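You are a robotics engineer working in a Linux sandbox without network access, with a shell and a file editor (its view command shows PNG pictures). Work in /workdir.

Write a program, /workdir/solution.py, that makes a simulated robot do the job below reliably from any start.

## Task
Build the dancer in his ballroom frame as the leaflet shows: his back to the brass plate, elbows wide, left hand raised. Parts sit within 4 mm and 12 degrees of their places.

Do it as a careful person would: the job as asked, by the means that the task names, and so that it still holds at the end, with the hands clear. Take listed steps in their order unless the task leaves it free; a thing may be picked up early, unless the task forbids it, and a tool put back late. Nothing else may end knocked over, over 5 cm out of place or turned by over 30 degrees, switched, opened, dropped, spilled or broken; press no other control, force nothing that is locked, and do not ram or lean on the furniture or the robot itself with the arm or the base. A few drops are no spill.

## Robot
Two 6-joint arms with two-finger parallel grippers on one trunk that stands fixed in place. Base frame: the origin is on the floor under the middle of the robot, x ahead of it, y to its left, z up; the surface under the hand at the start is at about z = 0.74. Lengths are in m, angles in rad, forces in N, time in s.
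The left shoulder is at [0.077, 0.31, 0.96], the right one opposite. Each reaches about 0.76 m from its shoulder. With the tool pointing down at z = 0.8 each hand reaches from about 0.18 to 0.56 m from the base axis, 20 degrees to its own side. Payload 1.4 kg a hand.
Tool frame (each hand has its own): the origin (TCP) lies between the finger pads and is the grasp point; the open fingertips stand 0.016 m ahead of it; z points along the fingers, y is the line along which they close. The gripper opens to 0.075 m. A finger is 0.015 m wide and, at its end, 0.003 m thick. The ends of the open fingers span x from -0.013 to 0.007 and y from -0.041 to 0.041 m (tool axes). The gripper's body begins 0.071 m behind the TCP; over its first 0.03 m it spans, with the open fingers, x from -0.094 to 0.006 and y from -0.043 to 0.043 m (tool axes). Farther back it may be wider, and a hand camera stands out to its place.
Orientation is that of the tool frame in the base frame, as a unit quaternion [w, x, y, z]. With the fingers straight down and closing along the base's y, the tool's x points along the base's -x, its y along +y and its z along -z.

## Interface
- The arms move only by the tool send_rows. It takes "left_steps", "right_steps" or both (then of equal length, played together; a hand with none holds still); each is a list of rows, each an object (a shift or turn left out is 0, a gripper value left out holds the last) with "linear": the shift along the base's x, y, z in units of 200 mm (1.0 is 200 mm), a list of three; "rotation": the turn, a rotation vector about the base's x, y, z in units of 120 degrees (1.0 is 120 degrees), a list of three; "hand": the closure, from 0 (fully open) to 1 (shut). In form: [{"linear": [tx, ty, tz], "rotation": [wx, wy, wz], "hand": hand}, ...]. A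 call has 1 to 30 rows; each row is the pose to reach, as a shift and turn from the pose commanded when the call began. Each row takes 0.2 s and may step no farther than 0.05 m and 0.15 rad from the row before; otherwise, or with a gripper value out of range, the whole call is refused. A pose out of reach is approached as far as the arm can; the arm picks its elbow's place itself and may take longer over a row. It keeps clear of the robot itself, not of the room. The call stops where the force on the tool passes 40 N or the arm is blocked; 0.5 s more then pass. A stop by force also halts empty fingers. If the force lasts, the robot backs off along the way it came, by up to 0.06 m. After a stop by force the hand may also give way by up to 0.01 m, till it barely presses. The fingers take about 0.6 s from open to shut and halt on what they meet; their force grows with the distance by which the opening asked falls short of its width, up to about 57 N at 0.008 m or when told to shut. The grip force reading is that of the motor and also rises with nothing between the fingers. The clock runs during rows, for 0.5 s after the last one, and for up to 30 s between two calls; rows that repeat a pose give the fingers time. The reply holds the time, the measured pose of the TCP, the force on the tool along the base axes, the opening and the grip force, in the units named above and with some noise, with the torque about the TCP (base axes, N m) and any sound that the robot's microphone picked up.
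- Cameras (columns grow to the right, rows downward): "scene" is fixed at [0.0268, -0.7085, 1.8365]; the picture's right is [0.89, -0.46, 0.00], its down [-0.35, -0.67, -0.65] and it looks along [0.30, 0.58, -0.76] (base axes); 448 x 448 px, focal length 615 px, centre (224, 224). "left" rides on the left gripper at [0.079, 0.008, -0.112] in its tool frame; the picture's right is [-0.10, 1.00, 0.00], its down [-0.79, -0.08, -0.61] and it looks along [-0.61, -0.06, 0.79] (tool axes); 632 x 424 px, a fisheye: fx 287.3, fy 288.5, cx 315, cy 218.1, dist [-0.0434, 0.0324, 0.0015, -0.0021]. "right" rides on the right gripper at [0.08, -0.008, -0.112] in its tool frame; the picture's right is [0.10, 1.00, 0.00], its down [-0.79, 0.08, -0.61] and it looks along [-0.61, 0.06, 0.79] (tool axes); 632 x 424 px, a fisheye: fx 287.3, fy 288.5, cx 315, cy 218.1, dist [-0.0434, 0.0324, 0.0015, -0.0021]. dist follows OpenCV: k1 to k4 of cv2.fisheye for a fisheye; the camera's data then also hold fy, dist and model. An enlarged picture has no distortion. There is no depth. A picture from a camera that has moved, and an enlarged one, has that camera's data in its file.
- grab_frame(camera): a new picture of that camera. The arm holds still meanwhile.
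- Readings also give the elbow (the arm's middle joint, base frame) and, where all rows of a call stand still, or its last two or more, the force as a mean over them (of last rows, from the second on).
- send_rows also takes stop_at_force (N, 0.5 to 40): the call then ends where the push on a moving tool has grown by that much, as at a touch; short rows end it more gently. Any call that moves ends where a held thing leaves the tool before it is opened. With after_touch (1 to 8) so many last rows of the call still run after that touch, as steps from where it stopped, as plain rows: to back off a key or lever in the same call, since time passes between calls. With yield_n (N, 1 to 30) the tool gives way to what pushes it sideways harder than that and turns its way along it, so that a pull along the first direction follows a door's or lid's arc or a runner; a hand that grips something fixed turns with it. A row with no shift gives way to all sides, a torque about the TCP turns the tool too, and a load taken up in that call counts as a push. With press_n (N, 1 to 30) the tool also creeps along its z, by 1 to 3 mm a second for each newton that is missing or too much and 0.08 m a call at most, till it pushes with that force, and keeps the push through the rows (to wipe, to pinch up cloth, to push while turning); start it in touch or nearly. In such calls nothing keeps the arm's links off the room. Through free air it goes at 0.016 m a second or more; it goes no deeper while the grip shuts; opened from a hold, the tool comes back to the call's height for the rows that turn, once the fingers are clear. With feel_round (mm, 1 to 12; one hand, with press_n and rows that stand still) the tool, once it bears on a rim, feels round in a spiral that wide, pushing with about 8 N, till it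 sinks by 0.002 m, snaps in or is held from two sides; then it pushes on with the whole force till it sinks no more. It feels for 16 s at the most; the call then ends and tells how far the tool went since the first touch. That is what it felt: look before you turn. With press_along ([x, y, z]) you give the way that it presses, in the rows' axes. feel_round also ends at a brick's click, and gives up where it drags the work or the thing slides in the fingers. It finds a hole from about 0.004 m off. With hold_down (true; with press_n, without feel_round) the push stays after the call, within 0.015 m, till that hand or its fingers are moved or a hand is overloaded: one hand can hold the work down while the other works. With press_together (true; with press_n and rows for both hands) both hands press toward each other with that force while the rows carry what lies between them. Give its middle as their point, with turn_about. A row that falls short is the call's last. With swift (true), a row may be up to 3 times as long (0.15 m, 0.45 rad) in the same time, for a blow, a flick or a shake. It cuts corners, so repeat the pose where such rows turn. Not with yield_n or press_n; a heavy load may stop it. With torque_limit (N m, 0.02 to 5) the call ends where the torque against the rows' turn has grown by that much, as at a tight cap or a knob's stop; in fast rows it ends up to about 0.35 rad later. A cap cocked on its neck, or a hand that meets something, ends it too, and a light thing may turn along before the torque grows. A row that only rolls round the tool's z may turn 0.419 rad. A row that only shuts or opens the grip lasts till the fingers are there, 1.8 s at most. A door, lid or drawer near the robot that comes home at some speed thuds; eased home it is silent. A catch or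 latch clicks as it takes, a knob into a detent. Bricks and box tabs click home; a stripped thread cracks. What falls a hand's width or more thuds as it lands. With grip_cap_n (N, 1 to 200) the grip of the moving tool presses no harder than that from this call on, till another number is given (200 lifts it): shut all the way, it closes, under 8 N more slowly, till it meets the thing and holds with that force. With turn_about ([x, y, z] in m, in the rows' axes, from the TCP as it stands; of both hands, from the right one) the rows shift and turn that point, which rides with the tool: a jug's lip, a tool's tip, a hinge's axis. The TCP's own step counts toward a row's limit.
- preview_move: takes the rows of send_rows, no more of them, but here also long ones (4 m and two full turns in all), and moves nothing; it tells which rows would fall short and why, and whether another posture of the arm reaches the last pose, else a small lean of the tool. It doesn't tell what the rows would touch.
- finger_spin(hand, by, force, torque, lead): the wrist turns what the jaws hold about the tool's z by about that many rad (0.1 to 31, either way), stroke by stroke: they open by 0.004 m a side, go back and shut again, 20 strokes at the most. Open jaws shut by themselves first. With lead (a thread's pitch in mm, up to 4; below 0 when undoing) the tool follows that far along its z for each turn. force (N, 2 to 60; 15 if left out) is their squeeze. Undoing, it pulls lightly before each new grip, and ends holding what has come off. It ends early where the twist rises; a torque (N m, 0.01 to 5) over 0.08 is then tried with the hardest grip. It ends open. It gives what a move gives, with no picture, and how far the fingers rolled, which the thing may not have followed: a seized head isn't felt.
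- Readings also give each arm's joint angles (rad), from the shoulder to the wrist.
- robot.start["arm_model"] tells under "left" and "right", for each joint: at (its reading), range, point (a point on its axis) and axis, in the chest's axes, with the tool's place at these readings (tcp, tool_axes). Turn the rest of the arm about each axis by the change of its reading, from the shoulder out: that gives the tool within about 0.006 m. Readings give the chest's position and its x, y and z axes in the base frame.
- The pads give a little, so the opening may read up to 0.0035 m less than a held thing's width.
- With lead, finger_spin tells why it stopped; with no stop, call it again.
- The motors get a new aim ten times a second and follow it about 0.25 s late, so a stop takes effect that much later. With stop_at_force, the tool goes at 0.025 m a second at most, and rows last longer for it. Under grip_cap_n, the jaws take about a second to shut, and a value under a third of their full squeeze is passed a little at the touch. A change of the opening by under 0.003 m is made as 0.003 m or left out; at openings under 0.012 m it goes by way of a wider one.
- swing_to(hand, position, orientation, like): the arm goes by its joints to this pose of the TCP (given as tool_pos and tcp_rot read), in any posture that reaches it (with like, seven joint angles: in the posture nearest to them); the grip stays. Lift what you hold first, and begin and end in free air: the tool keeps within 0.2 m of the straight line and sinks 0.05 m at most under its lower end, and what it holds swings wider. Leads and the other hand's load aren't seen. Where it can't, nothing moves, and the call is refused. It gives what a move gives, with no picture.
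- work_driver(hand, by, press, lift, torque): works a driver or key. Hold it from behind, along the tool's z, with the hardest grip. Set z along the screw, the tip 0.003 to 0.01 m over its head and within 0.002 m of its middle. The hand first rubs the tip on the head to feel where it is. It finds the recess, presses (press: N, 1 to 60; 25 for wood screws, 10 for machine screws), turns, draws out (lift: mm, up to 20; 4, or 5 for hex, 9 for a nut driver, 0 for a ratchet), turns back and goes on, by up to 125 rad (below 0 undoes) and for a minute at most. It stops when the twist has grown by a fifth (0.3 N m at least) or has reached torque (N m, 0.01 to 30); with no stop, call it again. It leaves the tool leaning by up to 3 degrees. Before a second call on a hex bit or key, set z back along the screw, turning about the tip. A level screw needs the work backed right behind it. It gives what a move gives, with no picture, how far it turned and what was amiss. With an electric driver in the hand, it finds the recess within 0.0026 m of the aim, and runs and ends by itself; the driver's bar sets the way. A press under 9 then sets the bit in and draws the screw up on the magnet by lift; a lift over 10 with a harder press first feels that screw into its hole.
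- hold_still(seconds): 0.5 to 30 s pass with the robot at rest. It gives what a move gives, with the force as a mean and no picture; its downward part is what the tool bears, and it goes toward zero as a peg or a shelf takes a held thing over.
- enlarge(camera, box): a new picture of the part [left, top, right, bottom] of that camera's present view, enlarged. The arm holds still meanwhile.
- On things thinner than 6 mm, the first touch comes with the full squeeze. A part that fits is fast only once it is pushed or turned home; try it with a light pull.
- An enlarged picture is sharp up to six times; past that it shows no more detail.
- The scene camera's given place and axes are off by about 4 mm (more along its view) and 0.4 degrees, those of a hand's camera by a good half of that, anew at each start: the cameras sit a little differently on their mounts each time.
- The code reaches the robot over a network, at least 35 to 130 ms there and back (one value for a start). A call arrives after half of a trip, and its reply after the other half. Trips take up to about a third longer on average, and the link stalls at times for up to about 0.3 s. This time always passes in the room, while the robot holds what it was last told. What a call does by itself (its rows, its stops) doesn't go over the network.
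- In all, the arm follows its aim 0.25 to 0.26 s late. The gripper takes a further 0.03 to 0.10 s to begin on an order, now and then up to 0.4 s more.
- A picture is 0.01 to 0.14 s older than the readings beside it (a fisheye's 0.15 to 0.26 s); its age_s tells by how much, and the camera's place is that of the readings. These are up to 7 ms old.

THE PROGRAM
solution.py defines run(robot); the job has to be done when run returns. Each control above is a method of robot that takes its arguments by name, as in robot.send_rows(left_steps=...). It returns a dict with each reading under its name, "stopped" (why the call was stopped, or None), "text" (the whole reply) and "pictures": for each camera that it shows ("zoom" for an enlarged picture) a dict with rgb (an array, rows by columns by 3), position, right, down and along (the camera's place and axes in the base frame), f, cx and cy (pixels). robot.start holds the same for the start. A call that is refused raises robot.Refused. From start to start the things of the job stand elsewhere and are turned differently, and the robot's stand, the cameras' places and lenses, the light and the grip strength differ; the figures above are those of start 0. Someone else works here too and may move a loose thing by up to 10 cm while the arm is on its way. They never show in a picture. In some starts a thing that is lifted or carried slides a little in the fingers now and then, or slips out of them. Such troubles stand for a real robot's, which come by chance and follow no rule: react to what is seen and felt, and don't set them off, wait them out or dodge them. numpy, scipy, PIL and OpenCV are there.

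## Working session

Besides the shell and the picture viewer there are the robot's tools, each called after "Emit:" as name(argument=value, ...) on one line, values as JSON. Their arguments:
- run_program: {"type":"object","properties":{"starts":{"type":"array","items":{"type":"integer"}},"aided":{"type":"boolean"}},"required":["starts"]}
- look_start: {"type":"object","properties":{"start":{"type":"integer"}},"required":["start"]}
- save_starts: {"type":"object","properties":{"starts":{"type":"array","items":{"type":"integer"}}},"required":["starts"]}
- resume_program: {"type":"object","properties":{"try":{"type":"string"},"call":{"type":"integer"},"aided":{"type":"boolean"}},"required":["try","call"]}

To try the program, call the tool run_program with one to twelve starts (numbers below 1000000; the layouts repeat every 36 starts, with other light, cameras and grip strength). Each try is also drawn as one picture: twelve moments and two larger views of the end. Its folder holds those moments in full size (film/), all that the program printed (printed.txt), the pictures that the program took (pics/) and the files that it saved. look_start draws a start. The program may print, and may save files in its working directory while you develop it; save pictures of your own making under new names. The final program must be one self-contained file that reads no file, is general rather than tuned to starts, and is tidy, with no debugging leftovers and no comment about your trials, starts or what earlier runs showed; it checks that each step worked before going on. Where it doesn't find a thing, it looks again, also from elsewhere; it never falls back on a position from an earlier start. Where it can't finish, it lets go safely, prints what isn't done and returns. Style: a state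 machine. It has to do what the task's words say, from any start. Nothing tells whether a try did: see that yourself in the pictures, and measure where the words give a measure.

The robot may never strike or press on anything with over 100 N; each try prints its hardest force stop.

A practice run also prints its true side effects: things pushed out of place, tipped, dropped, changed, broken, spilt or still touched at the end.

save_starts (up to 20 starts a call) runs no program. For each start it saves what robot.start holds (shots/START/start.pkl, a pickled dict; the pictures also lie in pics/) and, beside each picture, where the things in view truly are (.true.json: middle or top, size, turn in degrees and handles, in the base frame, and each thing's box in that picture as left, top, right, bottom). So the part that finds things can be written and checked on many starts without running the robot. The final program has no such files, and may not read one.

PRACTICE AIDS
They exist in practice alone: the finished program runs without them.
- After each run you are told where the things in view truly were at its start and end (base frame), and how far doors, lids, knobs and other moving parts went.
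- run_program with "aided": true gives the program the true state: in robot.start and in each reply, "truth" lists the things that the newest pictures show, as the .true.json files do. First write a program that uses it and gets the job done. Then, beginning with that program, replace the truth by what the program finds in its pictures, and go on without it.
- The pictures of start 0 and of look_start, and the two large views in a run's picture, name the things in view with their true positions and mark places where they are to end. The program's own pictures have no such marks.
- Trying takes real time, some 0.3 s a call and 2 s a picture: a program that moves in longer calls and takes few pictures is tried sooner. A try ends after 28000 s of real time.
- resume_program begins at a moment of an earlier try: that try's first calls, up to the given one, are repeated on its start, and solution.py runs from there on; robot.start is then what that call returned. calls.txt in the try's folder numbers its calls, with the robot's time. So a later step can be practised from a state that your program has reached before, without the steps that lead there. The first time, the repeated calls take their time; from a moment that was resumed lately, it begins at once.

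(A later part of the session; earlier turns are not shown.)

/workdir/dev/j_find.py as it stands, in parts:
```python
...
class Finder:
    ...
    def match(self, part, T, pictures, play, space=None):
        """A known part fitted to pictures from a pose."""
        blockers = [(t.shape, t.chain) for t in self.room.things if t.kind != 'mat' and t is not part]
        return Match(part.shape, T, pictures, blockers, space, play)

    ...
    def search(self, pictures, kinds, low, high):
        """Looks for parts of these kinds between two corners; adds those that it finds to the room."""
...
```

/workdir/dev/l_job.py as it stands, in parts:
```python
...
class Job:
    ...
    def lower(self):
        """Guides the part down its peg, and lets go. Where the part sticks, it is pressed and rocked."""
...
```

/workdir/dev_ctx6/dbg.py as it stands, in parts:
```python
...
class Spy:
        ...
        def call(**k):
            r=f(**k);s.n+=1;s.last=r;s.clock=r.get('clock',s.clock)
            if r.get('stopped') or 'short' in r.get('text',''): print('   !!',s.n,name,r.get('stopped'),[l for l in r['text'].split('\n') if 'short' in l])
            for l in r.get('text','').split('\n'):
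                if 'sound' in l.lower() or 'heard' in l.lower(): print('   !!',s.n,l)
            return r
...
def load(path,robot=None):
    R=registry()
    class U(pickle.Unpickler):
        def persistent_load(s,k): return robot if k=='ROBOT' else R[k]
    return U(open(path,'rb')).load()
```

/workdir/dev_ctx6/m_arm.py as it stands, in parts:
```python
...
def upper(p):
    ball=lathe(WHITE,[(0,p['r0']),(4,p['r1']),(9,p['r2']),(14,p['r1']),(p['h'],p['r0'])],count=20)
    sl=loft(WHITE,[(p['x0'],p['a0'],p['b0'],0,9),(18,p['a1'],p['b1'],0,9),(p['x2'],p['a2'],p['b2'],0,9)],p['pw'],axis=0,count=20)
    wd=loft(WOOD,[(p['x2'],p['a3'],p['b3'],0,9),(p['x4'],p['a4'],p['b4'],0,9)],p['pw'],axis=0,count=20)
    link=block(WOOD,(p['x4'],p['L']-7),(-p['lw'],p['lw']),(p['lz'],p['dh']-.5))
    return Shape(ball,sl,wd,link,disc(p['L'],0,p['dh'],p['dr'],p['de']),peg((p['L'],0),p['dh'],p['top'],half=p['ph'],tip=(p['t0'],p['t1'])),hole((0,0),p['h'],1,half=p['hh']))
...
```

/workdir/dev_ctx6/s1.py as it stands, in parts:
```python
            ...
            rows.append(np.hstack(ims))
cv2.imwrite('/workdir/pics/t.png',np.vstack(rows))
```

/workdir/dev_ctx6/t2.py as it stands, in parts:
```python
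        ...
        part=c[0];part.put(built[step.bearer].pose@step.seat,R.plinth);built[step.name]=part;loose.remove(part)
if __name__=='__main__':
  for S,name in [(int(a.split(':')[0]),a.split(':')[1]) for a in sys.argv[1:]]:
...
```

Emit:
run_program(starts=[0,5,8,13,4,7,9,10])

```text
start 0: the program ran to its end; ended at 1492 s after 800 calls; force stops 0; side effects: fig scapula0 is still touched; picture: runs/029_start0/film.png
truly, at the start (base frame, m): figure plinth middle [0.384, 0.175, 0.822], turned -106.0 degrees; toy shoe middle [0.278, 0.451, 0.753], turned -116.0 degrees; toy shoe middle [0.339, 0.007, 0.755], turned -5.0 degrees; pelvis block middle [0.54, 0.38, 0.785], turned -90.0 degrees; chest block middle [0.54, -0.025, 0.795], turned -90.0 degrees; waist ring middle [0.368, 0.556, 0.751], turned 71.0 degrees; waist ring middle [0.277, -0.161, 0.751], turned -46.0 degrees; left scapula middle [0.44, 0.348, 0.754], turned -11.0 degrees; right scapula middle [0.457, -0.018, 0.775], turned -90.0 degrees; upper arm middle [0.388, 0.392, 0.757], turned 90.0 degrees; upper arm middle [0.388, -0.027, 0.757], turned -90.0 degrees; raised forearm middle [0.459, 0.464, 0.777], turned -169.0 degrees; level forearm middle [0.352, -0.214, 0.749], turned -6.0 degrees; raised hand middle [0.459, 0.541, 0.766], turned 88.0 degrees; level hand middle [0.422, -0.187, 0.758], turned 45.0 degrees; neck ring middle [0.377, 0.463, 0.753], turned -58.0 degrees
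truly, at the end (base frame, m): figure plinth middle [0.384, 0.175, 0.822], turned -106.0 degrees; toy shoe middle [0.394, 0.19, 0.765], turned -105.0 degrees; toy shoe middle [0.385, 0.158, 0.765], turned -106.0 degrees; pelvis block middle [0.377, 0.177, 0.927], turned 74.0 degrees; chest block middle [0.377, 0.177, 0.988], turned -106.0 degrees; waist ring middle [0.377, 0.178, 0.925], turned 75.0 degrees; waist ring middle [0.377, 0.177, 0.936], turned 72.0 degrees; left scapula middle [0.439, 0.339, 0.783], turned -9.0 degrees; right scapula middle [0.457, -0.018, 0.775], turned -90.0 degrees; upper arm middle [0.388, 0.392, 0.757], turned 90.0 degrees; upper arm middle [0.388, -0.027, 0.757], turned -90.0 degrees; raised forearm middle [0.459, 0.464, 0.777], turned -169.0 degrees; level forearm middle [0.352, -0.214, 0.749], turned -6.0 degrees; raised hand middle [0.459, 0.541, 0.766], turned 88.0 degrees; level hand middle [0.422, -0.186, 0.758], turned 45.0 degrees; neck ring middle [0.377, 0.463, 0.753], turned -58.0 degrees

start 5: the program ran to its end; ended at 1437 s after 801 calls; force stops 0; side effects: none; picture: runs/029_start5/film.png
truly, at the start (base frame, m): figure plinth middle [0.37, 0.184, 0.822], turned 84.0 degrees; toy shoe middle [0.312, 0.332, 0.754], turned 52.0 degrees; toy shoe middle [0.321, -0.005, 0.755], turned -90.0 degrees; pelvis block middle [0.54, 0.38, 0.785], turned -90.0 degrees; chest block middle [0.529, -0.013, 0.795], turned -112.0 degrees; waist ring middle [0.32, 0.458, 0.753], turned -118.0 degrees; waist ring middle [0.28, -0.058, 0.752], turned -111.0 degrees; left scapula middle [0.456, 0.378, 0.775], turned -90.0 degrees; right scapula middle [0.457, -0.017, 0.775], turned -90.0 degrees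; upper arm middle [0.388, 0.393, 0.757], turned 90.0 degrees; upper arm middle [0.388, -0.027, 0.757], turned -90.0 degrees; raised forearm middle [0.317, 0.587, 0.769], turned 103.0 degrees; level forearm middle [0.398, -0.186, 0.757], turned -97.0 degrees; raised hand middle [0.388, 0.57, 0.758], turned -60.0 degrees; level hand middle [0.32, -0.155, 0.766], turned 0.0 degrees; neck ring middle [0.426, 0.435, 0.753], turned -10.0 degrees
truly, at the end (base frame, m): figure plinth middle [0.37, 0.184, 0.822], turned 84.0 degrees; toy shoe middle [0.366, 0.201, 0.765], turned 84.0 degrees; toy shoe middle [0.363, 0.168, 0.765], turned 84.0 degrees; pelvis block middle [0.377, 0.183, 0.927], turned 84.0 degrees; chest block middle [0.377, 0.183, 0.988], turned -96.0 degrees; waist ring middle [0.377, 0.183, 0.925], turned -96.0 degrees; waist ring middle [0.377, 0.183, 0.936], turned -96.0 degrees; left scapula middle [0.308, -0.255, 0.746], turned -56.0 degrees; right scapula middle [0.457, -0.017, 0.775], turned -90.0 degrees; upper arm middle [0.388, 0.392, 0.757], turned 90.0 degrees; raised forearm middle [0.317, 0.587, 0.769], turned 103.0 degrees; level forearm middle [0.398, -0.186, 0.757], turned -97.0 degrees; raised hand middle [0.388, 0.57, 0.758], turned -60.0 degrees; level hand middle [0.32, -0.155, 0.766], turned 0.0 degrees; neck ring middle [0.426, 0.435, 0.753], turned -10.0 degrees; toy head middle [0.476, -0.172, 0.769], turned 83.0 degrees

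start 8: the program ran to its end; ended at 1541 s after 852 calls; force stops 0; side effects: none; picture: runs/029_start8/film.png
truly, at the start (base frame, m): figure plinth middle [0.37, 0.218, 0.822], turned -5.0 degrees; toy shoe middle [0.279, 0.389, 0.754], turned 113.0 degrees; toy shoe middle [0.346, -0.008, 0.755], turned -168.0 degrees; pelvis block middle [0.544, 0.352, 0.785], turned -105.0 degrees; chest block middle [0.54, -0.025, 0.795], turned -90.0 degrees; waist ring middle [0.318, 0.592, 0.745], turned 43.0 degrees; waist ring middle [0.597, -0.21, 0.745], turned 51.0 degrees; left scapula middle [0.457, 0.378, 0.775], turned -90.0 degrees; right scapula middle [0.459, 0.024, 0.754], turned -97.0 degrees; upper arm middle [0.377, 0.322, 0.749], turned -4.0 degrees; upper arm middle [0.395, 0.005, 0.757], turned -73.0 degrees; raised forearm middle [0.479, 0.438, 0.777], turned -119.0 degrees; level forearm middle [0.402, -0.216, 0.749], turned -39.0 degrees; raised hand middle [0.409, 0.579, 0.758], turned -129.0 degrees; level hand middle [0.312, -0.117, 0.759], turned 97.0 degrees; neck ring middle [0.453, 0.522, 0.753], turned 18.0 degrees
truly, at the end (base frame, m): figure plinth middle [0.371, 0.218, 0.822], turned -5.0 degrees; toy shoe middle [0.354, 0.225, 0.765], turned -5.0 degrees; toy shoe middle [0.387, 0.222, 0.765], turned -5.0 degrees; pelvis block middle [0.37, 0.21, 0.927], turned -5.0 degrees; chest block middle [0.37, 0.211, 0.988], turned -5.0 degrees; waist ring middle [0.37, 0.21, 0.925], turned -5.0 degrees; waist ring middle [0.37, 0.211, 0.936], turned -5.0 degrees; left scapula middle [0.345, 0.204, 0.972], turned -5.0 degrees; right scapula middle [0.459, 0.024, 0.754], turned -97.0 degrees; upper arm middle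 [0.377, 0.322, 0.749], turned -4.0 degrees; upper arm middle [0.395, 0.005, 0.757], turned -73.0 degrees; raised forearm middle [0.479, 0.438, 0.777], turned -119.0 degrees; level forearm middle [0.402, -0.216, 0.749], turned -39.0 degrees; raised hand middle [0.409, 0.579, 0.758], turned -129.0 degrees; level hand middle [0.312, -0.117, 0.759], turned 97.0 degrees; neck ring middle [0.453, 0.522, 0.753], turned 18.0 degrees

start 13: the program ran to its end; ended at 544 s after 334 calls; force stops 0; side effects: none; picture: runs/029_start13/film.png
truly, at the start (base frame, m): figure plinth middle [0.413, 0.138, 0.822], turned 2.0 degrees; toy shoe middle [0.378, 0.286, 0.755], turned -96.0 degrees; toy shoe middle [0.38, -0.063, 0.755], turned 65.0 degrees; pelvis block middle [0.586, 0.344, 0.785], turned 15.0 degrees; chest block middle [0.59, -0.075, 0.795], turned -90.0 degrees; waist ring middle [0.36, 0.436, 0.753], turned -30.0 degrees; waist ring middle [0.317, -0.1, 0.745], turned 98.0 degrees; left scapula middle [0.527, 0.271, 0.745], turned -114.0 degrees; right scapula middle [0.518, -0.006, 0.745], turned -66.0 degrees; upper arm middle [0.449, 0.343, 0.757], turned 90.0 degrees; upper arm middle [0.438, -0.077, 0.757], turned -90.0 degrees; raised forearm middle [0.449, 0.544, 0.769], turned 144.0 degrees; level forearm middle [0.449, -0.226, 0.757], turned -89.0 degrees; raised hand middle [0.357, 0.487, 0.766], turned -84.0 degrees; level hand middle [0.345, -0.249, 0.751], turned -13.0 degrees; neck ring middle [0.481, 0.479, 0.753], turned -137.0 degrees
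truly, at the end (base frame, m): figure plinth middle [0.414, 0.138, 0.822], turned 2.0 degrees; toy shoe middle [0.397, 0.143, 0.765], turned 3.0 degrees; toy shoe middle [0.43, 0.144, 0.765], turned 0.0 degrees; pelvis block middle [0.586, 0.344, 0.785], turned 15.0 degrees; chest block middle [0.59, -0.075, 0.795], turned -90.0 degrees; waist ring middle [0.36, 0.436, 0.753], turned -30.0 degrees; waist ring middle [0.317, -0.1, 0.745], turned 98.0 degrees; left scapula middle [0.527, 0.271, 0.745], turned -114.0 degrees; right scapula middle [0.518, -0.006, 0.745], turned -66.0 degrees; upper arm middle [0.449, 0.343, 0.757], turned 90.0 degrees; upper arm middle [0.438, -0.077, 0.757], turned -90.0 degrees; raised forearm middle [0.449, 0.544, 0.769], turned 144.0 degrees; level forearm middle [0.449, -0.226, 0.757], turned -89.0 degrees; raised hand middle [0.357, 0.487, 0.766], turned -84.0 degrees; level hand middle [0.345, -0.249, 0.751], turned -13.0 degrees; neck ring middle [0.481, 0.479, 0.753], turned -137.0 degrees

start 4: the program ran to its end; ended at 1472 s after 781 calls; force stops 0; side effects: fig chest is still touched; picture: runs/029_start4/film.png
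truly, at the start (base frame, m): figure plinth middle [0.487, 0.175, 0.822], turned -151.0 degrees; toy shoe middle [0.62, 0.455, 0.755], turned -124.0 degrees; toy shoe middle [0.351, 0.014, 0.755], turned 157.0 degrees; pelvis block middle [0.576, 0.362, 0.785], turned 105.0 degrees; chest block middle [0.59, -0.025, 0.795], turned -90.0 degrees; waist ring middle [0.405, 0.588, 0.745], turned 40.0 degrees; waist ring middle [0.347, -0.061, 0.753], turned -33.0 degrees; left scapula middle [0.506, 0.376, 0.775], turned -90.0 degrees; right scapula middle [0.53, 0.033, 0.753], turned -51.0 degrees; upper arm middle [0.427, 0.35, 0.757], turned -80.0 degrees; upper arm middle [0.416, 0.0, 0.757], turned -70.0 degrees; raised forearm middle [0.418, 0.459, 0.777], turned 9.0 degrees; level forearm middle [0.508, -0.071, 0.757], turned 12.0 degrees; raised hand middle [0.508, 0.442, 0.766], turned 17.0 degrees; level hand middle [0.314, -0.211, 0.751], turned 0.0 degrees; neck ring middle [0.46, 0.456, 0.753], turned -85.0 degrees
truly, at the end (base frame, m): figure plinth middle [0.487, 0.175, 0.822], turned -151.0 degrees; toy shoe middle [0.62, 0.455, 0.755], turned -124.0 degrees; toy shoe middle [0.351, 0.014, 0.755], turned 157.0 degrees; pelvis block middle [0.483, 0.181, 0.925], turned 30.0 degrees; chest block middle [0.23, 0.439, 1.055], turned -53.0 degrees; waist ring middle [0.483, 0.181, 0.924], turned 29.0 degrees; waist ring middle [0.483, 0.181, 0.935], turned 30.0 degrees; left scapula middle [0.506, 0.376, 0.775], turned -90.0 degrees; right scapula middle [0.53, 0.033, 0.753], turned -51.0 degrees; upper arm middle [0.427, 0.35, 0.757], turned -80.0 degrees; upper arm middle [0.416, 0.0, 0.757], turned -70.0 degrees; raised forearm middle [0.418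, 0.459, 0.777], turned 9.0 degrees; level forearm middle [0.508, -0.071, 0.757], turned 12.0 degrees; raised hand middle [0.508, 0.442, 0.766], turned 17.0 degrees; level hand middle [0.314, -0.211, 0.751], turned 0.0 degrees; neck ring middle [0.46, 0.456, 0.753], turned -85.0 degrees

start 7: the program ran to its end; ended at 1447 s after 621 calls; force stops 0; side effects: fig waist1 is still touched; picture: runs/029_start7/film.png
truly, at the start (base frame, m): figure plinth middle [0.464, 0.082, 0.822], turned -81.0 degrees; toy shoe middle [0.323, 0.273, 0.755], turned -90.0 degrees; toy shoe middle [0.321, -0.105, 0.755], turned -90.0 degrees; pelvis block middle [0.538, 0.271, 0.785], turned 53.0 degrees; chest block middle [0.54, -0.125, 0.795], turned -90.0 degrees; waist ring middle [0.3, 0.423, 0.753], turned 26.0 degrees; waist ring middle [0.29, -0.315, 0.745], turned -178.0 degrees; left scapula middle [0.459, 0.282, 0.775], turned -90.0 degrees; right scapula middle [0.457, -0.118, 0.775], turned -90.0 degrees; upper arm middle [0.389, 0.213, 0.749], turned 164.0 degrees; upper arm middle [0.393, -0.068, 0.755], turned 51.0 degrees; raised forearm middle [0.428, 0.417, 0.777], turned 28.0 degrees; level forearm middle [0.522, -0.229, 0.757], turned -68.0 degrees; raised hand middle [0.517, 0.48, 0.758], turned 44.0 degrees; level hand middle [0.429, -0.24, 0.759], turned 94.0 degrees; neck ring middle [0.388, 0.455, 0.75], turned 104.0 degrees
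truly, at the end (base frame, m): figure plinth middle [0.464, 0.082, 0.822], turned -81.0 degrees; toy shoe middle [0.323, 0.273, 0.755], turned -90.0 degrees; toy shoe middle [0.321, -0.105, 0.755], turned -90.0 degrees; pelvis block middle [0.457, 0.081, 0.925], turned 99.0 degrees; chest block middle [0.54, -0.125, 0.795], turned -90.0 degrees; waist ring middle [0.457, 0.081, 0.924], turned -79.0 degrees; waist ring middle [0.244, -0.444, 1.076], turned -130.0 degrees; right scapula middle [0.457, -0.118, 0.775], turned -90.0 degrees; upper arm middle [0.389, 0.213, 0.749], turned 164.0 degrees; upper arm middle [0.393, -0.068, 0.755], turned 51.0 degrees; raised forearm middle [0.428, 0.417, 0.777], turned 28.0 degrees; level forearm middle [0.522, -0.229, 0.757], turned -68.0 degrees; raised hand middle [0.517, 0.48, 0.758], turned 44.0 degrees; level hand middle [0.429, -0.24, 0.759], turned 94.0 degrees; neck ring middle [0.388, 0.455, 0.75], turned 104.0 degrees; toy head middle [0.325, -0.192, 0.769], turned -163.0 degrees

start 9: the program ran to its end; ended at 1491 s after 761 calls; force stops 0; side effects: fig chest is still touched; picture: runs/029_start9/film.png
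truly, at the start (base frame, m): figure plinth middle [0.401, 0.078, 0.822], turned 153.0 degrees; toy shoe middle [0.334, 0.284, 0.755], turned 127.0 degrees; toy shoe middle [0.279, -0.08, 0.752], turned -172.0 degrees; pelvis block middle [0.552, 0.262, 0.785], turned -103.0 degrees; chest block middle [0.556, -0.106, 0.795], turned 21.0 degrees; waist ring middle [0.376, 0.45, 0.752], turned 16.0 degrees; waist ring middle [0.289, -0.186, 0.753], turned -167.0 degrees; left scapula middle [0.313, 0.22, 0.746], turned 68.0 degrees; right scapula middle [0.457, -0.118, 0.775], turned -90.0 degrees; upper arm middle [0.426, 0.269, 0.757], turned -63.0 degrees; upper arm middle [0.388, -0.127, 0.757], turned -90.0 degrees; raised forearm middle [0.434, 0.384, 0.777], turned -77.0 degrees; level forearm middle [0.347, -0.274, 0.757], turned -35.0 degrees; raised hand middle [0.5, 0.383, 0.766], turned 75.0 degrees; level hand middle [0.254, -0.274, 0.751], turned 29.0 degrees; neck ring middle [0.464, 0.435, 0.753], turned 23.0 degrees
truly, at the end (base frame, m): figure plinth middle [0.401, 0.078, 0.822], turned 153.0 degrees; toy shoe middle [0.334, 0.284, 0.755], turned 127.0 degrees; toy shoe middle [0.279, -0.08, 0.752], turned -172.0 degrees; pelvis block middle [0.404, 0.084, 0.925], turned 153.0 degrees; chest block middle [0.28, -0.025, 0.913], turned 109.0 degrees; waist ring middle [0.404, 0.084, 0.924], turned -28.0 degrees; waist ring middle [0.404, 0.084, 0.935], turned 152.0 degrees; left scapula middle [0.313, 0.22, 0.746], turned 68.0 degrees; right scapula middle [0.457, -0.118, 0.775], turned -90.0 degrees; upper arm middle [0.426, 0.269, 0.757], turned -63.0 degrees; upper arm middle [0.388, -0.127, 0.757], turned -90.0 degrees; raised forearm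 middle [0.434, 0.384, 0.777], turned -77.0 degrees; level forearm middle [0.347, -0.274, 0.757], turned -35.0 degrees; raised hand middle [0.5, 0.383, 0.766], turned 75.0 degrees; level hand middle [0.254, -0.274, 0.751], turned 29.0 degrees; neck ring middle [0.464, 0.435, 0.753], turned 23.0 degrees

start 10: the program ran to its end; ended at 1337 s after 594 calls; force stops 0; side effects: none; picture: runs/029_start10/film.png
truly, at the start (base frame, m): figure plinth middle [0.338, 0.073, 0.822], turned 48.0 degrees; toy shoe middle [0.226, 0.316, 0.753], turned -100.0 degrees; toy shoe middle [0.276, -0.087, 0.755], turned -173.0 degrees; pelvis block middle [0.54, 0.299, 0.782], turned 36.0 degrees; chest block middle [0.497, -0.115, 0.795], turned 110.0 degrees; waist ring middle [0.268, 0.389, 0.753], turned -53.0 degrees; waist ring middle [0.307, -0.221, 0.753], turned 32.0 degrees; left scapula middle [0.443, 0.191, 0.746], turned -169.0 degrees; right scapula middle [0.407, -0.118, 0.775], turned -90.0 degrees; upper arm middle [0.311, 0.271, 0.757], turned 93.0 degrees; upper arm middle [0.344, -0.108, 0.757], turned -105.0 degrees; raised forearm middle [0.355, 0.494, 0.769], turned 167.0 degrees; level forearm middle [0.396, -0.269, 0.757], turned -173.0 degrees; raised hand middle [0.457, 0.451, 0.758], turned -51.0 degrees; level hand middle [0.223, -0.267, 0.752], turned 144.0 degrees; neck ring middle [0.403, 0.477, 0.745], turned -21.0 degrees
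truly, at the end (base frame, m): figure plinth middle [0.338, 0.073, 0.822], turned 48.0 degrees; toy shoe middle [0.276, -0.087, 0.755], turned -173.0 degrees; pelvis block middle [0.344, 0.068, 0.925], turned 48.0 degrees; chest block middle [0.497, -0.115, 0.795], turned 110.0 degrees; waist ring middle [0.26, -0.025, 0.745], turned -148.0 degrees; left scapula middle [0.443, 0.191, 0.746], turned -169.0 degrees; right scapula middle [0.407, -0.118, 0.775], turned -90.0 degrees; upper arm middle [0.311, 0.271, 0.757], turned 93.0 degrees; upper arm middle [0.344, -0.108, 0.757], turned -105.0 degrees; raised forearm middle [0.355, 0.494, 0.769], turned 167.0 degrees; level forearm middle [0.396, -0.269, 0.757], turned -173.0 degrees; level hand middle [0.223, -0.267, 0.752], turned 144.0 degrees; toy head middle [0.552, -0.227, 0.761], turned -83.0 degrees; shin piece middle [0.472, 0.512, 0.769], turned -136.0 degrees; thigh piece middle [0.508, 0.388, 0.778], turned 104.0 degrees; shin piece middle [0.446, -0.319, 0.769], turned 33.0 degrees
```

```bash
cd /workdir/dev; cat > sm.py <<'E'
"""compact summary of runs: sm.py 029 [start]"""
import sys,glob,re
for d in sorted(glob.glob('/workdir/runs/%s_start%s'%(sys.argv[1],sys.argv[2] if len(sys.argv)>2 else '*'))):
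    print('==',d.split('/')[-1]);cur=None;line='';feel=0;t0=0
    def flush():
        if cur: print(f'  {cur:17s}{line}')
    for l in open(d+'/log.txt'):
        m=re.match(r'\[(\d+) t=(\d+) real=(\d+) cpu=(\d+) mem=(\d+)\] (\w+) ?(.*)',l)
        if m:
            st=m[6];name=re.split(r' (left|right) (seat|table|air)',m[7])[0].strip()
            if feel: line+=f'f{feel} ';feel=0
            if st=='END': line+=f' END real={m[3]} cpu={m[4]} mem={m[5]}'
            elif name!=cur and st not in('CHOOSE','SURVEY') : flush();cur=name;line=f'@{m[1]:>4}/{m[3]:>4}s '
            p=re.search(r' (left|right) (seat|table|air) c([\d.]+) w(\d+) rel(\d+)',m[7])
            if st=='APPROACH': line+=f'{p[1][0].upper()}{p[2][0]}{float(p[3]):.0f} '
            elif st=='CARRY': line+=f'>C{float(p[3]):.0f}r{p[5]} '
            elif st in('PUT_DOWN','OFFER','RECOVER','SEEK','PRESS','REVIEW','SET_ASIDE','FINISH'): line+=st.lower()+f'@{m[1]} '
        elif l.startswith('   feel'): feel+=1
        elif l.startswith('   pressed'): line+='p'
        elif l.startswith('   seated'):
            v=[float(x) for x in re.findall(r'-?\d+\.\d*',l)];line+=f' OK(dz{v[2]:.1f} z{v[8]:.1f} yaw{v[5]/17.45:.0f})'
        elif l.startswith('   !!'): line+='{'+l.strip()[3:70]+'} '
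        elif not l.startswith('   '): line+='«'+l.strip().split(': ')[-1][:70]+'» '
    flush()
E
python sm.py 029
```

```text
== 029_start0
  left shoe        @ 136/ 481s Ls4 >C2r24 f6  OK(dz-0.3 z16.7 yaw0)
  right shoe       @ 198/ 714s Lt8 put_down@221 Ls2 >C2r24  OK(dz-0.3 z16.7 yaw0)
  left shin        @ 290/1029s Ls0 >C0r2 f3  OK(dz-0.0 z30.5 yaw0)
  right shin       @ 355/1252s Rs0 «the plinth has moved» recover@359 Rs0 «the plinth has moved» recover@384 >C0r2  OK(dz0.1 z30.6 yaw-0)
  left thigh       @ 436/1555s Ls0 >C0r2  OK(dz0.8 z90.1 yaw0)
  right thigh      @ 488/1728s Rs0 >C0r2 f3 pppppp OK(dz0.9 z90.2 yaw1)
  pelvis           @ 559/1969s Ls0 >C0r2  OK(dz1.5 z149.5 yaw0)
  lower waist ring @ 610/2111s Ls2 >C1r13  OK(dz-0.2 z179.7 yaw-0)
  upper waist ring @ 662/2278s Ls2 >C0r9 f1  OK(dz-0.3 z190.5 yaw-3)
  chest            @ 714/2435s Ls0 >C0r2  OK(dz-0.9 z200.9 yaw0)
  left scapula     @ 773/2613s Lt8 put_down@793 «no free way for the left arm» recover@795  END real=2715 cpu=176 mem=343
== 029_start10
  pelvis           @ 151/ 533s Ls0 >C0r2 f6  OK(dz-0.2 z147.8 yaw-1)
  lower waist ring @ 208/ 768s Ls2 >C1r13  OK(dz-0.2 z178.0 yaw-1)
  upper waist ring @ 259/ 939s La6 offer@279 Rs3 offer@292 Rs2 offer@307 Rs2 offer@320 Rs2 offer@334 Rs2 offer@348 Rs2 offer@361 Rs2 offer@376 Rs3 offer@391 Rs2 offer@404 Rs2 offer@417 Rs2 offer@431 Rs2 offer@445 Rs2 offer@458 Rs3 offer@471 Rs2 offer@485 Rs2 offer@498 Rs2 offer@511 Rs2 offer@524 Rs2 offer@535 Rs2 offer@549 Rs2 offer@563 Rs2 offer@577 finish@583 «upper waist ring, chest, left scapula, right scapula, left upper arm, »  END real=2515 cpu=245 mem=354
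== 029_start13
  left shoe        @ 144/ 501s Ls3 >C1r13 f1  OK(dz0.1 z17.1 yaw1)
  right shoe       @ 203/ 724s Ls5 >C3r47  OK(dz-0.2 z16.8 yaw-2)
  left shin        @ 259/ 898s Rs0 >C0r2 f2 pppppp«Traceback (most recent call last):» «File "/workdir/dev/drive.py", line 39, in drive» «File "/workdir/dev/l_job.py", line 27, in advance» «File "/workdir/dev/l_job.py", line 345, in verify» «File "/workdir/dev/drive.py", line 23, in observe» «File "/workdir/dev/h_room.py", line 96, in observe» «File "/workdir/dev/e_belief.py", line 157, in accept» «File "/workdir/dev/c_vision.py", line 268, in offsets» «need at least one array to concatenate»  END real=1184 cpu=90 mem=433
== 029_start4
  pelvis           @ 140/ 440s seek@140 Ls0 >C0r2 f3  OK(dz0.1 z148.1 yaw-0)
  lower waist ring @ 354/1041s Ls1 >C1r13  OK(dz-0.1 z178.2 yaw1)
  upper waist ring @ 403/1218s Ls2 >C0r9 f1  OK(dz-0.4 z189.0 yaw-1)
  chest            @ 454/1355s La4 offer@475 Rs2 offer@491 Rs2 offer@503 Rs2 offer@519 Rs2 offer@534 Rs2 offer@547 Rs2 offer@562 Rs2 offer@579 Rs2 offer@594 Rs2 offer@613 Rs2 offer@629 Rs2 offer@644 Rs2 offer@659 Rs2 offer@672 Rs2 offer@691 Rs2 offer@707 Rs2 offer@726 Rs2 offer@743 Rs2 offer@762 Rs3  END real=2723 cpu=258 mem=417
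== 029_start5
  left shoe        @ 152/ 515s Lt10 put_down@172 Ls5 >C2r24  OK(dz-0.3 z16.7 yaw0)
  right shoe       @ 238/ 841s Ls3 >C1r13  OK(dz-0.0 z17.0 yaw0)
  left shin        @ 296/1080s Rs0 >C0r2 f1  OK(dz0.3 z30.8 yaw0)
  right shin       @ 355/1314s Ls0 >C1r13  OK(dz0.2 z30.7 yaw0)
  left thigh       @ 419/1565s Ls0 >C0r2  OK(dz0.4 z89.7 yaw0)
  right thigh      @ 478/1774s Ls0 >C0r2  OK(dz0.7 z90.0 yaw1)
  pelvis           @ 538/1962s Ls0 >C0r2  OK(dz1.4 z149.4 yaw-0)
  lower waist ring @ 590/2104s Ls2 «the plinth has moved» recover@595 Ls2 >C1r13 «the plinth has moved» recover@621 >C1r13  OK(dz-0.3 z179.4 yaw-0)
  upper waist ring @ 655/2315s Ls5 >C1r9  OK(dz-0.4 z190.5 yaw-1)
  chest            @ 705/2467s Ls0 >C0r2 f1  OK(dz-1.4 z200.4 yaw-1)
  left scapula     @ 769/2656s Lt8 put_down@789  END real=2740 cpu=196 mem=348
== 029_start7
  pelvis           @ 150/ 493s Ls0 >C0r2 f2  OK(dz0.0 z148.0 yaw-0)
  lower waist ring @ 211/ 729s Ls2 >C1r13 f3 pp OK(dz-0.2 z178.2 yaw3)
  upper waist ring @ 270/ 949s Ra5 offer@290 Ls3 offer@305 Ls2 offer@320 Ls2 offer@337 Ls2 offer@353 Ls2 offer@370 Ls2 offer@383 Ls2 offer@398 Ls2 offer@413 Ls2 offer@426 Ls2 offer@440 Ls2 offer@457 Ls3 offer@470 Ls3 offer@484 Ls3 offer@497 Ls3 offer@512 Ls3 offer@529 Ls3 offer@544 Ls3 offer@560 Ls3 offer@575 Ls3 offer@588 Ls3 offer@602 Ls3 offer@615 finish@620 «upper waist ring, chest, left scapula, right scapula, left upper arm, »  END real=2598 cpu=289 mem=347
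== 029_start8
  left shoe        @ 155/ 496s Ls3 >C1r13  OK(dz2.5 z19.5 yaw0)
  right shoe       @ 210/ 699s Ls4 >C1r24 f2  OK(dz1.3 z18.3 yaw0)
  left shin        @ 271/ 936s Ls0 >C0r2  OK(dz0.4 z30.9 yaw-0)
  right shin       @ 331/1174s Ls2 >C1r2  OK(dz0.3 z30.8 yaw0)
  left thigh       @ 387/1365s Ls0 >C0r2  OK(dz0.9 z90.2 yaw-0)
  right thigh      @ 442/1569s Rs2 >C2r23 f1  OK(dz0.9 z90.2 yaw-0)
  pelvis           @ 508/1792s Ls0 >C0r2  OK(dz1.5 z149.5 yaw0)
  lower waist ring @ 558/1942s Ls1 >C1r13  OK(dz-0.2 z179.5 yaw0)
  upper waist ring @ 610/2100s Ra7 «the part is not where it was» recover@621 seek@623 Ra6 offer@688 Ls3 >C0r9  OK(dz-0.2 z190.6 yaw-0)
  chest            @ 741/2448s Ls0 >C0r2  OK(dz-1.2 z200.6 yaw-0)
  left scapula     @ 800/2618s Ls2 >C1r15  OK(dz0.2 z243.3 yaw-1) END real=2763 cpu=189 mem=368
== 029_start9
  pelvis           @ 154/ 549s seek@154 Ls0 >C0r2  OK(dz0.3 z148.3 yaw-0)
  lower waist ring @ 368/1122s Ls2 >C1r13 «no free way for the right arm» recover@393 >C0r2  OK(dz-0.1 z178.9 yaw0)
  upper waist ring @ 434/1479s Rs3 >C0r9 f3 p OK(dz-0.4 z189.6 yaw1)
  chest            @ 494/1686s Ra4 offer@516 Ls2 offer@532 Ls2 offer@549 Ls2 offer@565 Ls2 offer@582 Ls2 offer@599 Ls2 offer@616 Ls2 offer@634 Ls2 offer@652 Ls2 offer@669 Ls2 offer@686 Ls2 offer@703 Ls2 offer@721 Ls2 offer@736 Ls2 offer@753  END real=2729 cpu=320 mem=417
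```

```bash
cd /workdir/runs; sed -n '/^\[259 /,/^\[334 /p' 029_start10/log.txt | cut -c1-170; echo; sed -n '/^\[610 /,/^\[741 /p' 029_start8/log.txt | cut -c1-170
```

```text
[259 t=390 real=932 cpu=85 mem=354] CHOOSE lower waist ring 
[259 t=390 real=939 cpu=92 mem=354] APPROACH upper waist ring left air c5.9 w49 rel0
   examine 2 waist ring 0.76/108 0.83/121 2 best 0.83 moved [ -1.1  -1.3   1.9 -14.7  23.7 -13.1]
[269 t=413 real=971 cpu=93 mem=354] TAKE upper waist ring 
   width 49.0 47.7 miss [-0.3 -0.  -0.6  1.5  1.2 -1.9]
[276 t=429 real=992 cpu=94 mem=354] GAUGE upper waist ring 
   examine 2 waist ring 0.81/100 0.82/101 2 best 0.81 moved [ 0.   0.2  0.6  0.7 -2.4  5.6]
[279 t=431 real=997 cpu=94 mem=354] DECIDE upper waist ring 
[279 t=431 real=1001 cpu=99 mem=354] OFFER upper waist ring left air c4.7 w49 rel0
[284 t=458 real=1054 cpu=103 mem=354] DECIDE upper waist ring 
[284 t=458 real=1054 cpu=103 mem=354] APPROACH upper waist ring right seat c2.6 w33 rel9
   examine 1 waist ring 0.79/113 0.79/113 2 best 0.79 moved [-0.   0.2  0.5 24.2  1.5 -0.5]
[292 t=477 real=1094 cpu=106 mem=354] DECIDE upper waist ring 
[292 t=477 real=1098 cpu=110 mem=354] OFFER upper waist ring left air c4.5 w49 rel0
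[298 t=501 real=1137 cpu=111 mem=354] DECIDE upper waist ring 
[298 t=501 real=1137 cpu=111 mem=354] APPROACH upper waist ring right seat c2.5 w33 rel9
   examine 1 waist ring 0.79/110 0.79/109 2 best 0.79 moved [0.  0.  0.2 0.3 1.4 0.1]
[307 t=520 real=1174 cpu=113 mem=354] DECIDE upper waist ring 
[307 t=520 real=1179 cpu=118 mem=354] OFFER upper waist ring left air c4.5 w49 rel0
[312 t=541 real=1214 cpu=118 mem=354] DECIDE upper waist ring 
[312 t=541 real=1214 cpu=119 mem=354] APPROACH upper waist ring right seat c2.5 w33 rel9
   examine 1 waist ring 0.79/106 0.79/106 2 best 0.79 moved [ 0.   0.   0.1  0.8 -0.2  0.1]
[320 t=559 real=1243 cpu=120 mem=354] DECIDE upper waist ring 
[320 t=559 real=1250 cpu=125 mem=354] OFFER upper waist ring left air c4.5 w49 rel0
[326 t=582 real=1282 cpu=125 mem=354] DECIDE upper waist ring 
[326 t=582 real=1283 cpu=125 mem=354] APPROACH upper waist ring right seat c2.4 w33 rel9
   examine 1 waist ring 0.80/111 0.80/111 2 best 0.80 moved [ 0.   0.   0.1  1.6  1.8 -0.9]
[334 t=599 real=1304 cpu=126 mem=354] DECIDE upper waist ring 

[610 t=1098 real=2093 cpu=141 mem=363] CHOOSE lower waist ring 
[610 t=1098 real=2100 cpu=148 mem=363] APPROACH upper waist ring right air c7.1 w49 rel0
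   examine 2 waist ring 0.15/-46 0.16/-45 0.11/-42 0.15/-45 0.12/-43 0.12/-45 18 best 0.12 moved [  -1.7   -9.1    0.9 -258.2  157.7  -78.9]
upper waist ring: the part is not where it was
[621 t=1126 real=2128 cpu=149 mem=363] RECOVER upper waist ring 
[623 t=1136 real=2136 cpu=150 mem=363] CHOOSE upper waist ring 
[623 t=1136 real=2136 cpu=150 mem=363] SEEK upper waist ring 
   found waist ring attempt 0 share 0.93 [ 582.7 -268.3  745.9]
[662 t=1168 real=2197 cpu=157 mem=363] CHOOSE upper waist ring 
[662 t=1168 real=2203 cpu=163 mem=363] APPROACH upper waist ring right air c6.5 w49 rel0
   examine 2 waist ring 0.87/125 0.87/125 2 best 0.87 moved [ -1.    0.    0.7 -11.5  -5.4  11.8]
[672 t=1195 real=2229 cpu=163 mem=363] TAKE upper waist ring 
   width 49.0 47.6 miss [-0.5  1.   0.1  1.3  2.9 -2.2]
[685 t=1230 real=2261 cpu=164 mem=363] GAUGE upper waist ring 
   examine 2 waist ring 0.85/103 0.85/103 2 best 0.85 moved [ 0.1 -0.7 -0.1  0.1 -8.1 -8.2]
[688 t=1231 real=2265 cpu=164 mem=363] DECIDE upper waist ring 
[688 t=1231 real=2272 cpu=170 mem=363] OFFER upper waist ring right air c4.6 w49 rel0
[693 t=1252 real=2298 cpu=171 mem=363] DECIDE upper waist ring 
[693 t=1252 real=2298 cpu=171 mem=363] APPROACH upper waist ring left seat c2.6 w33 rel9
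   examine 2 waist ring 0.86/113 0.87/114 2 best 0.86 moved [  0.   -0.1   0.4  -7.8 -11.4  -3.1]
[702 t=1267 real=2321 cpu=172 mem=363] TAKE upper waist ring 
   width 33.1 32.2 miss [-0.4 -0.1 -0.5 -2.   2.1 -5.7]
[710 t=1283 real=2345 cpu=172 mem=363] GAUGE upper waist ring 
   examine 2 waist ring 0.90/124 0.89/124 2 best 0.90 moved [ 0.2  0.1 -0.5  5.1 -0.5 -7.2]
[713 t=1284 real=2350 cpu=172 mem=363] DECIDE upper waist ring 
[713 t=1284 real=2350 cpu=173 mem=363] CARRY upper waist ring left seat c0.4 w33 rel9
   peg 2 waist :0.83 plinth:0.94 pelvis:0.80 waist :0.69 finger:0.81 finger:0.90 off [-0.3 -1.5 60.  11.7  3.4  9.3] hold [  0.2  -0.2  -0.2 -14.6  10.3   6.4]
[722 t=1300 real=2380 cpu=174 mem=363] ALIGN upper waist ring 
   glided [ 0.4 -0.3 41.7  0.5  0.8  1.1]
   peg 2 waist :0.83 plinth:0.93 pelvis:0.82 waist :0.66 finger:0.86 finger:0.93 off [ 0.2 -0.2 41.6 -1.  -0.5  1.6] hold [  0.2  -0.2  -0.2 -13.6  10.    7.8]
   glided [ 0.3  0.4 36.6 -0.8 -0.3  3.9]
   peg 2 waist :0.86 plinth:0.91 pelvis:0.82 waist :0.66 finger:0.88 finger:0.90 off [ 0.6  0.6 36.6  5.1 -2.1  5.2] hold [  0.2  -0.3  -0.1 -18.8   8.9  12.7]
[730 t=1310 real=2400 cpu=174 mem=363] THREAD upper waist ring 
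   tap [-0.1  0.2 -6.4 -1.3 -2.4  2.3]
   peg 2 waist :0.86 plinth:0.91 pelvis:0.81 waist :0.65 finger:0.88 finger:0.92 off [ 0.   0.2 26.9  2.6 -5.   5.2] hold [  0.2  -0.3   0.  -21.6   6.7  16.2]
[734 t=1316 real=2415 cpu=174 mem=363] LOWER upper waist ring 
   lowered [-0.1 -0.3  8.8 -1.2 -6.8  0.9]
[738 t=1329 real=2442 cpu=175 mem=363] VERIFY upper waist ring 
   examine 2 waist ring 0.75/95 0.76/97 0.76/95 0.41/28 4 best 0.75 moved [ 0.2 -0.   0.1  8.3 -4.9 -3. ]
   verify True [ 0.3 -0.1  0.4  8.2 -6.8 -1.8]
   seated [ 0.   0.1 -0.2  7.4 -4.6 -1.2] on plinth [   -0.1    -8.    190.6    -6.     -9.  -3138.5]
[741 t=1330 real=2446 cpu=175 mem=363] CHOOSE upper waist ring 
```

```bash
cd /workdir/runs; sed -n '/^\[259 /,$p' 029_start13/log.txt | cut -c1-170; echo;  sed -n '/^\[488 /,/^\[559 /p' 029_start0/log.txt | cut -c1-170 | tail -36
```

```text
[259 t=397 real=894 cpu=81 mem=433] CHOOSE right shoe 
[259 t=397 real=898 cpu=85 mem=433] APPROACH left shin right seat c0.3 w21 rel2
   examine 2 shin 0.59/49 0.93/97 0.53/42 3 best 0.93 moved [ -0.7  -2.7   0.2   2.9   5.7 -34.7]
[269 t=416 real=923 cpu=86 mem=433] TAKE left shin 
   width 20.7 18.9 miss [1.8 0.3 0.6 2.3 5.8 1.4]
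[277 t=434 real=947 cpu=86 mem=433] GAUGE left shin 
   examine 2 shin 0.94/82 0.94/82 0.58/44 3 best 0.94 moved [-0.6 -0.3 -0.2 -2.8  3.7 18.5]
   examine 2 shin 0.85/69 0.84/70 0.54/37 3 best 0.85 moved [-0.7 -0.  -0.1 -4.6 -1.2  5.1]
[285 t=440 real=966 cpu=87 mem=433] DECIDE left shin 
[285 t=440 real=966 cpu=88 mem=433] CARRY left shin right seat c0.1 w20 rel2
   peg 2 shin:0.94 plinth:0.95 finger:0.89 off [  0.2  -0.3 161.4   9.7 -14.  -15.5] hold [  0.3  -0.4  -0.4 -18.6  -3.2  -6.6]
[296 t=466 real=1023 cpu=90 mem=433] ALIGN left shin 
   glided [ -0.5   1.5 141.9   5.1  -3.9   3.1]
   peg 2 shin:0.94 plinth:0.94 finger:0.87 off [ -1.3   2.  142.3   5.8  -7.3 -16.1] hold [  0.3  -0.5  -0.3 -32.3  -5.8 -13.7]
   glided [  0.4  -1.3 138.5   1.8  -2.5   0.2]
   peg 2 shin:0.92 plinth:0.96 finger:0.85 off [ -0.6  -0.8 138.7   1.9  -3.2 -15.5] hold [  0.3  -0.6  -0.3 -44.3  -5.5 -20.4]
   glided [ -0.3   0.5 135.3   1.9  -3.   -4. ]
   peg 2 shin:0.92 plinth:0.95 finger:0.82 off [  0.9  -0.6 135.6   0.3  -4.8 -17.2] hold [  0.3  -0.7  -0.1 -56.4  -6.5 -28.4]
   glided [  0.4  -0.3 134.8   5.4  -2.1   2.9]
   peg 2 shin:0.92 plinth:0.95 finger:0.80 off [  0.1   0.7 134.5   7.4  -2.8   2.7] hold [  0.3  -0.7  -0.4 -53.8  -4.1 -26.8]
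[312 t=485 real=1070 cpu=90 mem=433] THREAD left shin 
   tap [ 0.3 -0.4 -2.7  0.9  2.4 -0.2]
   feel [0. 0.] 0.0 1 [ 1.3 -0.8 -3.8  2.  -3.5  1.8]
   feel [0. 0.] 0.0 2 [  0.8  -0.5  -5.9   7.2 -10.4  -1.1]
   peg 2 shin:0.90 plinth:0.92 finger:0.80 finger:0.94 off [ -0.   -0.1 127.5   6.8  -9.9  -4.7] hold [  0.4  -0.7  -0.7 -55.9  -2.9 -27.9]
[319 t=498 real=1097 cpu=90 mem=433] LOWER left shin 
   lowered [ -1.3   0.6 122.5  -0.6  19.9  -5. ]
   pressed [ -1.1   1.2 120.1   3.5  -2.2   2.2]
   lowered [ -1.6   0.7 117.4  -2.1  24.9  -3.8]
   pressed [ -0.7   0.8 117.1  31.2  -4.2  -1.8]
   lowered [ -1.6   0.8 115.2   2.1  23.8  -8.1]
   pressed [ -0.1  -0.  114.  -20.   -0.9  -2. ]
   lowered [ -1.7   0.7 111.8   2.5  24.1  -3.6]
   pressed [  0.1  -0.1 111.5   0.1  24.2   0.2]
   lowered [ -1.4   0.9 109.8  -0.5  21.7  -8.6]
   pressed [ -0.4   0.6 109.3   3.9 -23.6  -8.3]
   lowered [ -1.6   0.9 107.2  -1.1  24.6  -5.8]
   pressed [  0.2   0.1 106.    3.6  -0.2  -1.3]
[334 t=544 real=1184 cpu=90 mem=433] VERIFY left shin 
Traceback (most recent call last):
  File "/workdir/dev/drive.py", line 39, in drive
    try: state=J.advance(state)
               ~~~~~~~~~^^^^^^^
  File "/workdir/dev/l_job.py", line 27, in advance
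    return state()
  File "/workdir/dev/l_job.py", line 345, in verify
    room.observe(pictures, figure, 5 * MM)
    ~~~~~~~~~~~~^^^^^^^^^^^^^^^^^^^^^^^^^^
  File "/workdir/dev/drive.py", line 23, in observe
    v=obs(room,pictures,things,*a,**k)
  File "/workdir/dev/h_room.py", line 96, in observe
    self.belief.accept(fit)
    ~~~~~~~~~~~~~~~~~~^^^^^
  File "/workdir/dev/e_belief.py", line 157, in accept
    change = gain @ fit.offsets()[:n]
                    ~~~~~~~~~~~^^
  File "/workdir/dev/c_vision.py", line 268, in offsets
    return np.concatenate([node.offset() for node in self.nodes])
           ~~~~~~~~~~~~~~^^^^^^^^^^^^^^^^^^^^^^^^^^^^^^^^^^^^^^^^
ValueError: need at least one array to concatenate
[334 t=544 real=1184 cpu=90 mem=433] END

   examine 2 thigh 0.70/49 0.69/50 0.40/11 3 best 0.70 moved [-0.7 -0.1 -0.   2.1 11.6 -1.2]
   examine 2 thigh 0.80/71 0.79/71 0.37/10 3 best 0.80 moved [ 0.1 -0.  -0.1  3.  -0.  -9.6]
    hole facing 0.78 scale 6169 sure 0.45 yaw 4.1
    hole facing 0.78 scale 6173 sure 0.45 yaw -0.0
[516 t=931 real=1793 cpu=120 mem=338] DECIDE right thigh 
[516 t=931 real=1793 cpu=120 mem=338] CARRY right thigh right seat c0.1 w26 rel2
   peg 2 thigh:0.82 plinth:0.87 thigh:0.72 finger:0.75 finger:0.89 off [ -0.3   0.3 101.8  -9.3   0.2   7.5] hold [-0.2 -0.  -0.4  6.5  2.7  5.4]
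[526 t=950 real=1829 cpu=121 mem=338] ALIGN right thigh 
   glided [ 0.3 -2.3 82.5 -8.3  1.4 -2.7]
   peg 2 thigh:0.79 plinth:0.88 thigh:0.75 finger:0.76 finger:0.89 off [  0.4  -2.2  82.9 -12.    0.2  -0.7] hold [ 0.   0.  -0.3  7.   0.4  7.1]
   glided [ 0.2 -0.7 77.3 -6.8  3.1 -2.9]
   peg 2 thigh:0.77 plinth:0.88 thigh:0.73 finger:0.76 finger:0.90 off [ -0.2  -0.7  77.3 -12.1   2.3  -3.2] hold [ 0.1  0.  -0.3  6.7 -3.2  7.1]
[534 t=961 real=1848 cpu=121 mem=338] THREAD right thigh 
   tap [-1.5  0.4 -1.4 -1.5 -3.6 -1.7]
   feel [0. 0.] 0.0 1 [-0.2 -0.3 -2.5 -6.2 -1.5 -3.4]
   feel [2. 0.] 0.0 1 [  0.7  -0.7  -4.9 -13.2   2.5  -3.2]
   feel [2. 0.] 0.0 2 [  0.1  -1.   -8.5 -13.1   0.9   0.9]
   peg 2 thigh:0.73 plinth:0.91 thigh:0.72 finger:0.78 finger:0.89 off [-0.2 -0.1 66.5 -8.7  2.8  1.6] hold [ 0.1  0.  -0.2  6.7  2.4  7.1]
[541 t=973 real=1875 cpu=122 mem=338] LOWER right thigh 
   lowered [-0.1  0.8 63.9 13.  -8.4 -2.6]
   pressed [-0.1 -0.4 62.7 -4.5 -3.5  0.7]
   lowered [-1.   0.9 61.1 13.8 -6.  -1.5]
   pressed [ 0.2 -0.2 61.  19.6 -2.4 -1.7]
   lowered [-1.1  0.9 59.2 17.8 -0.8 -2.2]
   pressed [ -0.3  -0.4  59.1 -31.9  -1.9   1.3]
   lowered [-1.   0.9 56.9 14.   0.5 -3. ]
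   pressed [ 0.5 -0.4 56.4 -0.5 17.9  0. ]
   lowered [-0.3  0.8 54.  14.5  0.4 -2.9]
   pressed [ -0.9   0.2  53.8  -3.5 -18.5  -2. ]
   lowered [-0.6  0.9 52.6 12.2  0.1 -3.1]
   pressed [-0.7  0.1 52.2 -2.1  1.1  2.9]
[556 t=1019 real=1963 cpu=122 mem=338] VERIFY right thigh 
   examine 2 thigh 0.75/95 0.76/96 0.76/96 0.45/43 4 best 0.75 moved [-0.1 -0.5  1.3 -3.   4.6 20.1]
   verify True [-0.2 -0.6  1.5 -3.4  3.8 27.1]
   seated [-0.1 -0.1  0.9 -3.8  2.8 13. ] on plinth [  16.8   -7.6   90.2   -5.2   -0.8 1583.8]
[559 t=1020 real=1967 cpu=122 mem=338] CHOOSE right thigh 
```

```bash
cd /workdir/runs; ls 029_start0/pics | sed -n '1,3p'; ls 029_start0/pics | wc -l; sed -n '356,360p;381,385p' 029_start0/calls.txt; cd ../dev; python - <<'E'
import dbg,glob
from l_job import *
np.set_printoptions(precision=3,suppress=True,linewidth=200)
for run,ns in (('029_start0',(355,359,384,436)),('029_start5',(590,595,621,655))):
  for n in ns:
    for f in sorted(glob.glob(f'../runs/{run}/ck/{n:04d}_*'))[:1]:
        J,name=dbg.load(f);T=J.room.plinth.pose
        print(f,T[:3,3],np.degrees(np.arctan2(T[1,0],T[0,0])),J.finder.plinth_lost)
E
```

```text
000_left.json
000_left.png
000_right.json
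634
356 616.0 s send_rows
357 620.2 s send_rows
358 621.3 s hold_still
359 621.4 s grab_frame
360 625.4 s send_rows
381 662.2 s enlarge
382 666.6 s send_rows
383 667.7 s hold_still
384 667.8 s grab_frame
385 673.5 s send_rows
../runs/029_start0/ck/0355_approach.pkl [0.382 0.173 0.74 ] -105.8496756700055 False
../runs/029_start0/ck/0359_recover.pkl [0.38 0.17 0.74] -92.63213435334546 False
../runs/029_start0/ck/0384_recover.pkl [0.378 0.176 0.74 ] -102.76181794331792 False
../runs/029_start0/ck/0436_approach.pkl [0.383 0.173 0.74 ] -105.89431500662025 False
../runs/029_start5/ck/0590_approach.pkl [0.374 0.184 0.741] 84.21766954687894 False
../runs/029_start5/ck/0595_recover.pkl [0.374 0.168 0.741] 84.9140259392747 False
../runs/029_start5/ck/0621_recover.pkl [0.374 0.184 0.741] 84.3608138217517 False
../runs/029_start5/ck/0655_approach.pkl [0.375 0.184 0.741] 84.15581538703262 False
```

```bash
cd /workdir/runs; ls 029_start0/pics | sed -n '/^35[0-9]/p;/^38[0-5]/p'| grep png; ls 029_start5/pics | sed -n '/^59[0-6]/p' | grep png; python - <<'E'
import cv2,glob,numpy as np
fs=[glob.glob(f'{r}/pics/{n:03d}_*.png') for r,n in (('029_start0',359),('029_start5',595))]
print(fs)
E
```

```text
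350_zoom.png
351_zoom.png
355_right.png
356_zoom.png
357_zoom.png
590_zoom.png
591_zoom.png
596_left.png
[[], []]
```

```bash
cd /workdir/dev; cat > pc.py <<'E'
"""pc.py RUN call... -> pics/t.png with the program's own pictures at those calls"""
import sys,glob,cv2,numpy as np
def find(run,n):
    L=[l.split() for l in open(f'/workdir/runs/{run}/calls.txt')]
    calls=[int(l[0]) for l in L if l and l[0].isdigit() and l[-1] in('grab_frame','enlarge')]
    fs=[f for f in sorted(glob.glob(f'/workdir/runs/{run}/pics/*.png'),key=lambda f:int(f.split('/')[-1].split('_')[0])) if '/000_' not in f]
    return dict(zip(calls[::-1],fs[::-1]))[n]
if __name__=='__main__':
    ims=[]
    for a in sys.argv[1:]:
        if 'start' in a: run=a;continue
        f=find(run,int(a));print(f);i=cv2.imread(f);s=min(632/i.shape[1],424/i.shape[0]);i=cv2.resize(i,None,fx=s,fy=s,interpolation=cv2.INTER_AREA)
        i=np.pad(i,((0,424-i.shape[0]),(0,632-i.shape[1]),(0,0)));cv2.putText(i,run[-7:]+' '+a,(3,14),0,0.5,(0,255,255),1);ims.append(i)
    if len(ims)>1 and len(ims)%2: ims.append(ims[0]*0)
    cv2.imwrite('/workdir/pics/t.png',ims[0] if len(ims)==1 else np.vstack([np.hstack(ims[k:k+2]) for k in range(0,len(ims),2)]))
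E
sed -n '592,596p;618,622p' ../runs/029_start5/calls.txt; python pc.py 029_start0 359 384 029_start5 595 621
```

```text
592 1049.7 s send_rows
593 1052.3 s send_rows
594 1053.4 s hold_still
595 1053.4 s grab_frame
596 1056.5 s send_rows
618 1110.3 s send_rows
619 1114.0 s send_rows
620 1115.0 s hold_still
621 1115.1 s grab_frame
622 1119.6 s send_rows
/workdir/runs/029_start0/pics/402_right.png
/workdir/runs/029_start0/pics/428_left.png
/workdir/runs/029_start5/pics/650_left.png
/workdir/runs/029_start5/pics/677_left.png
```

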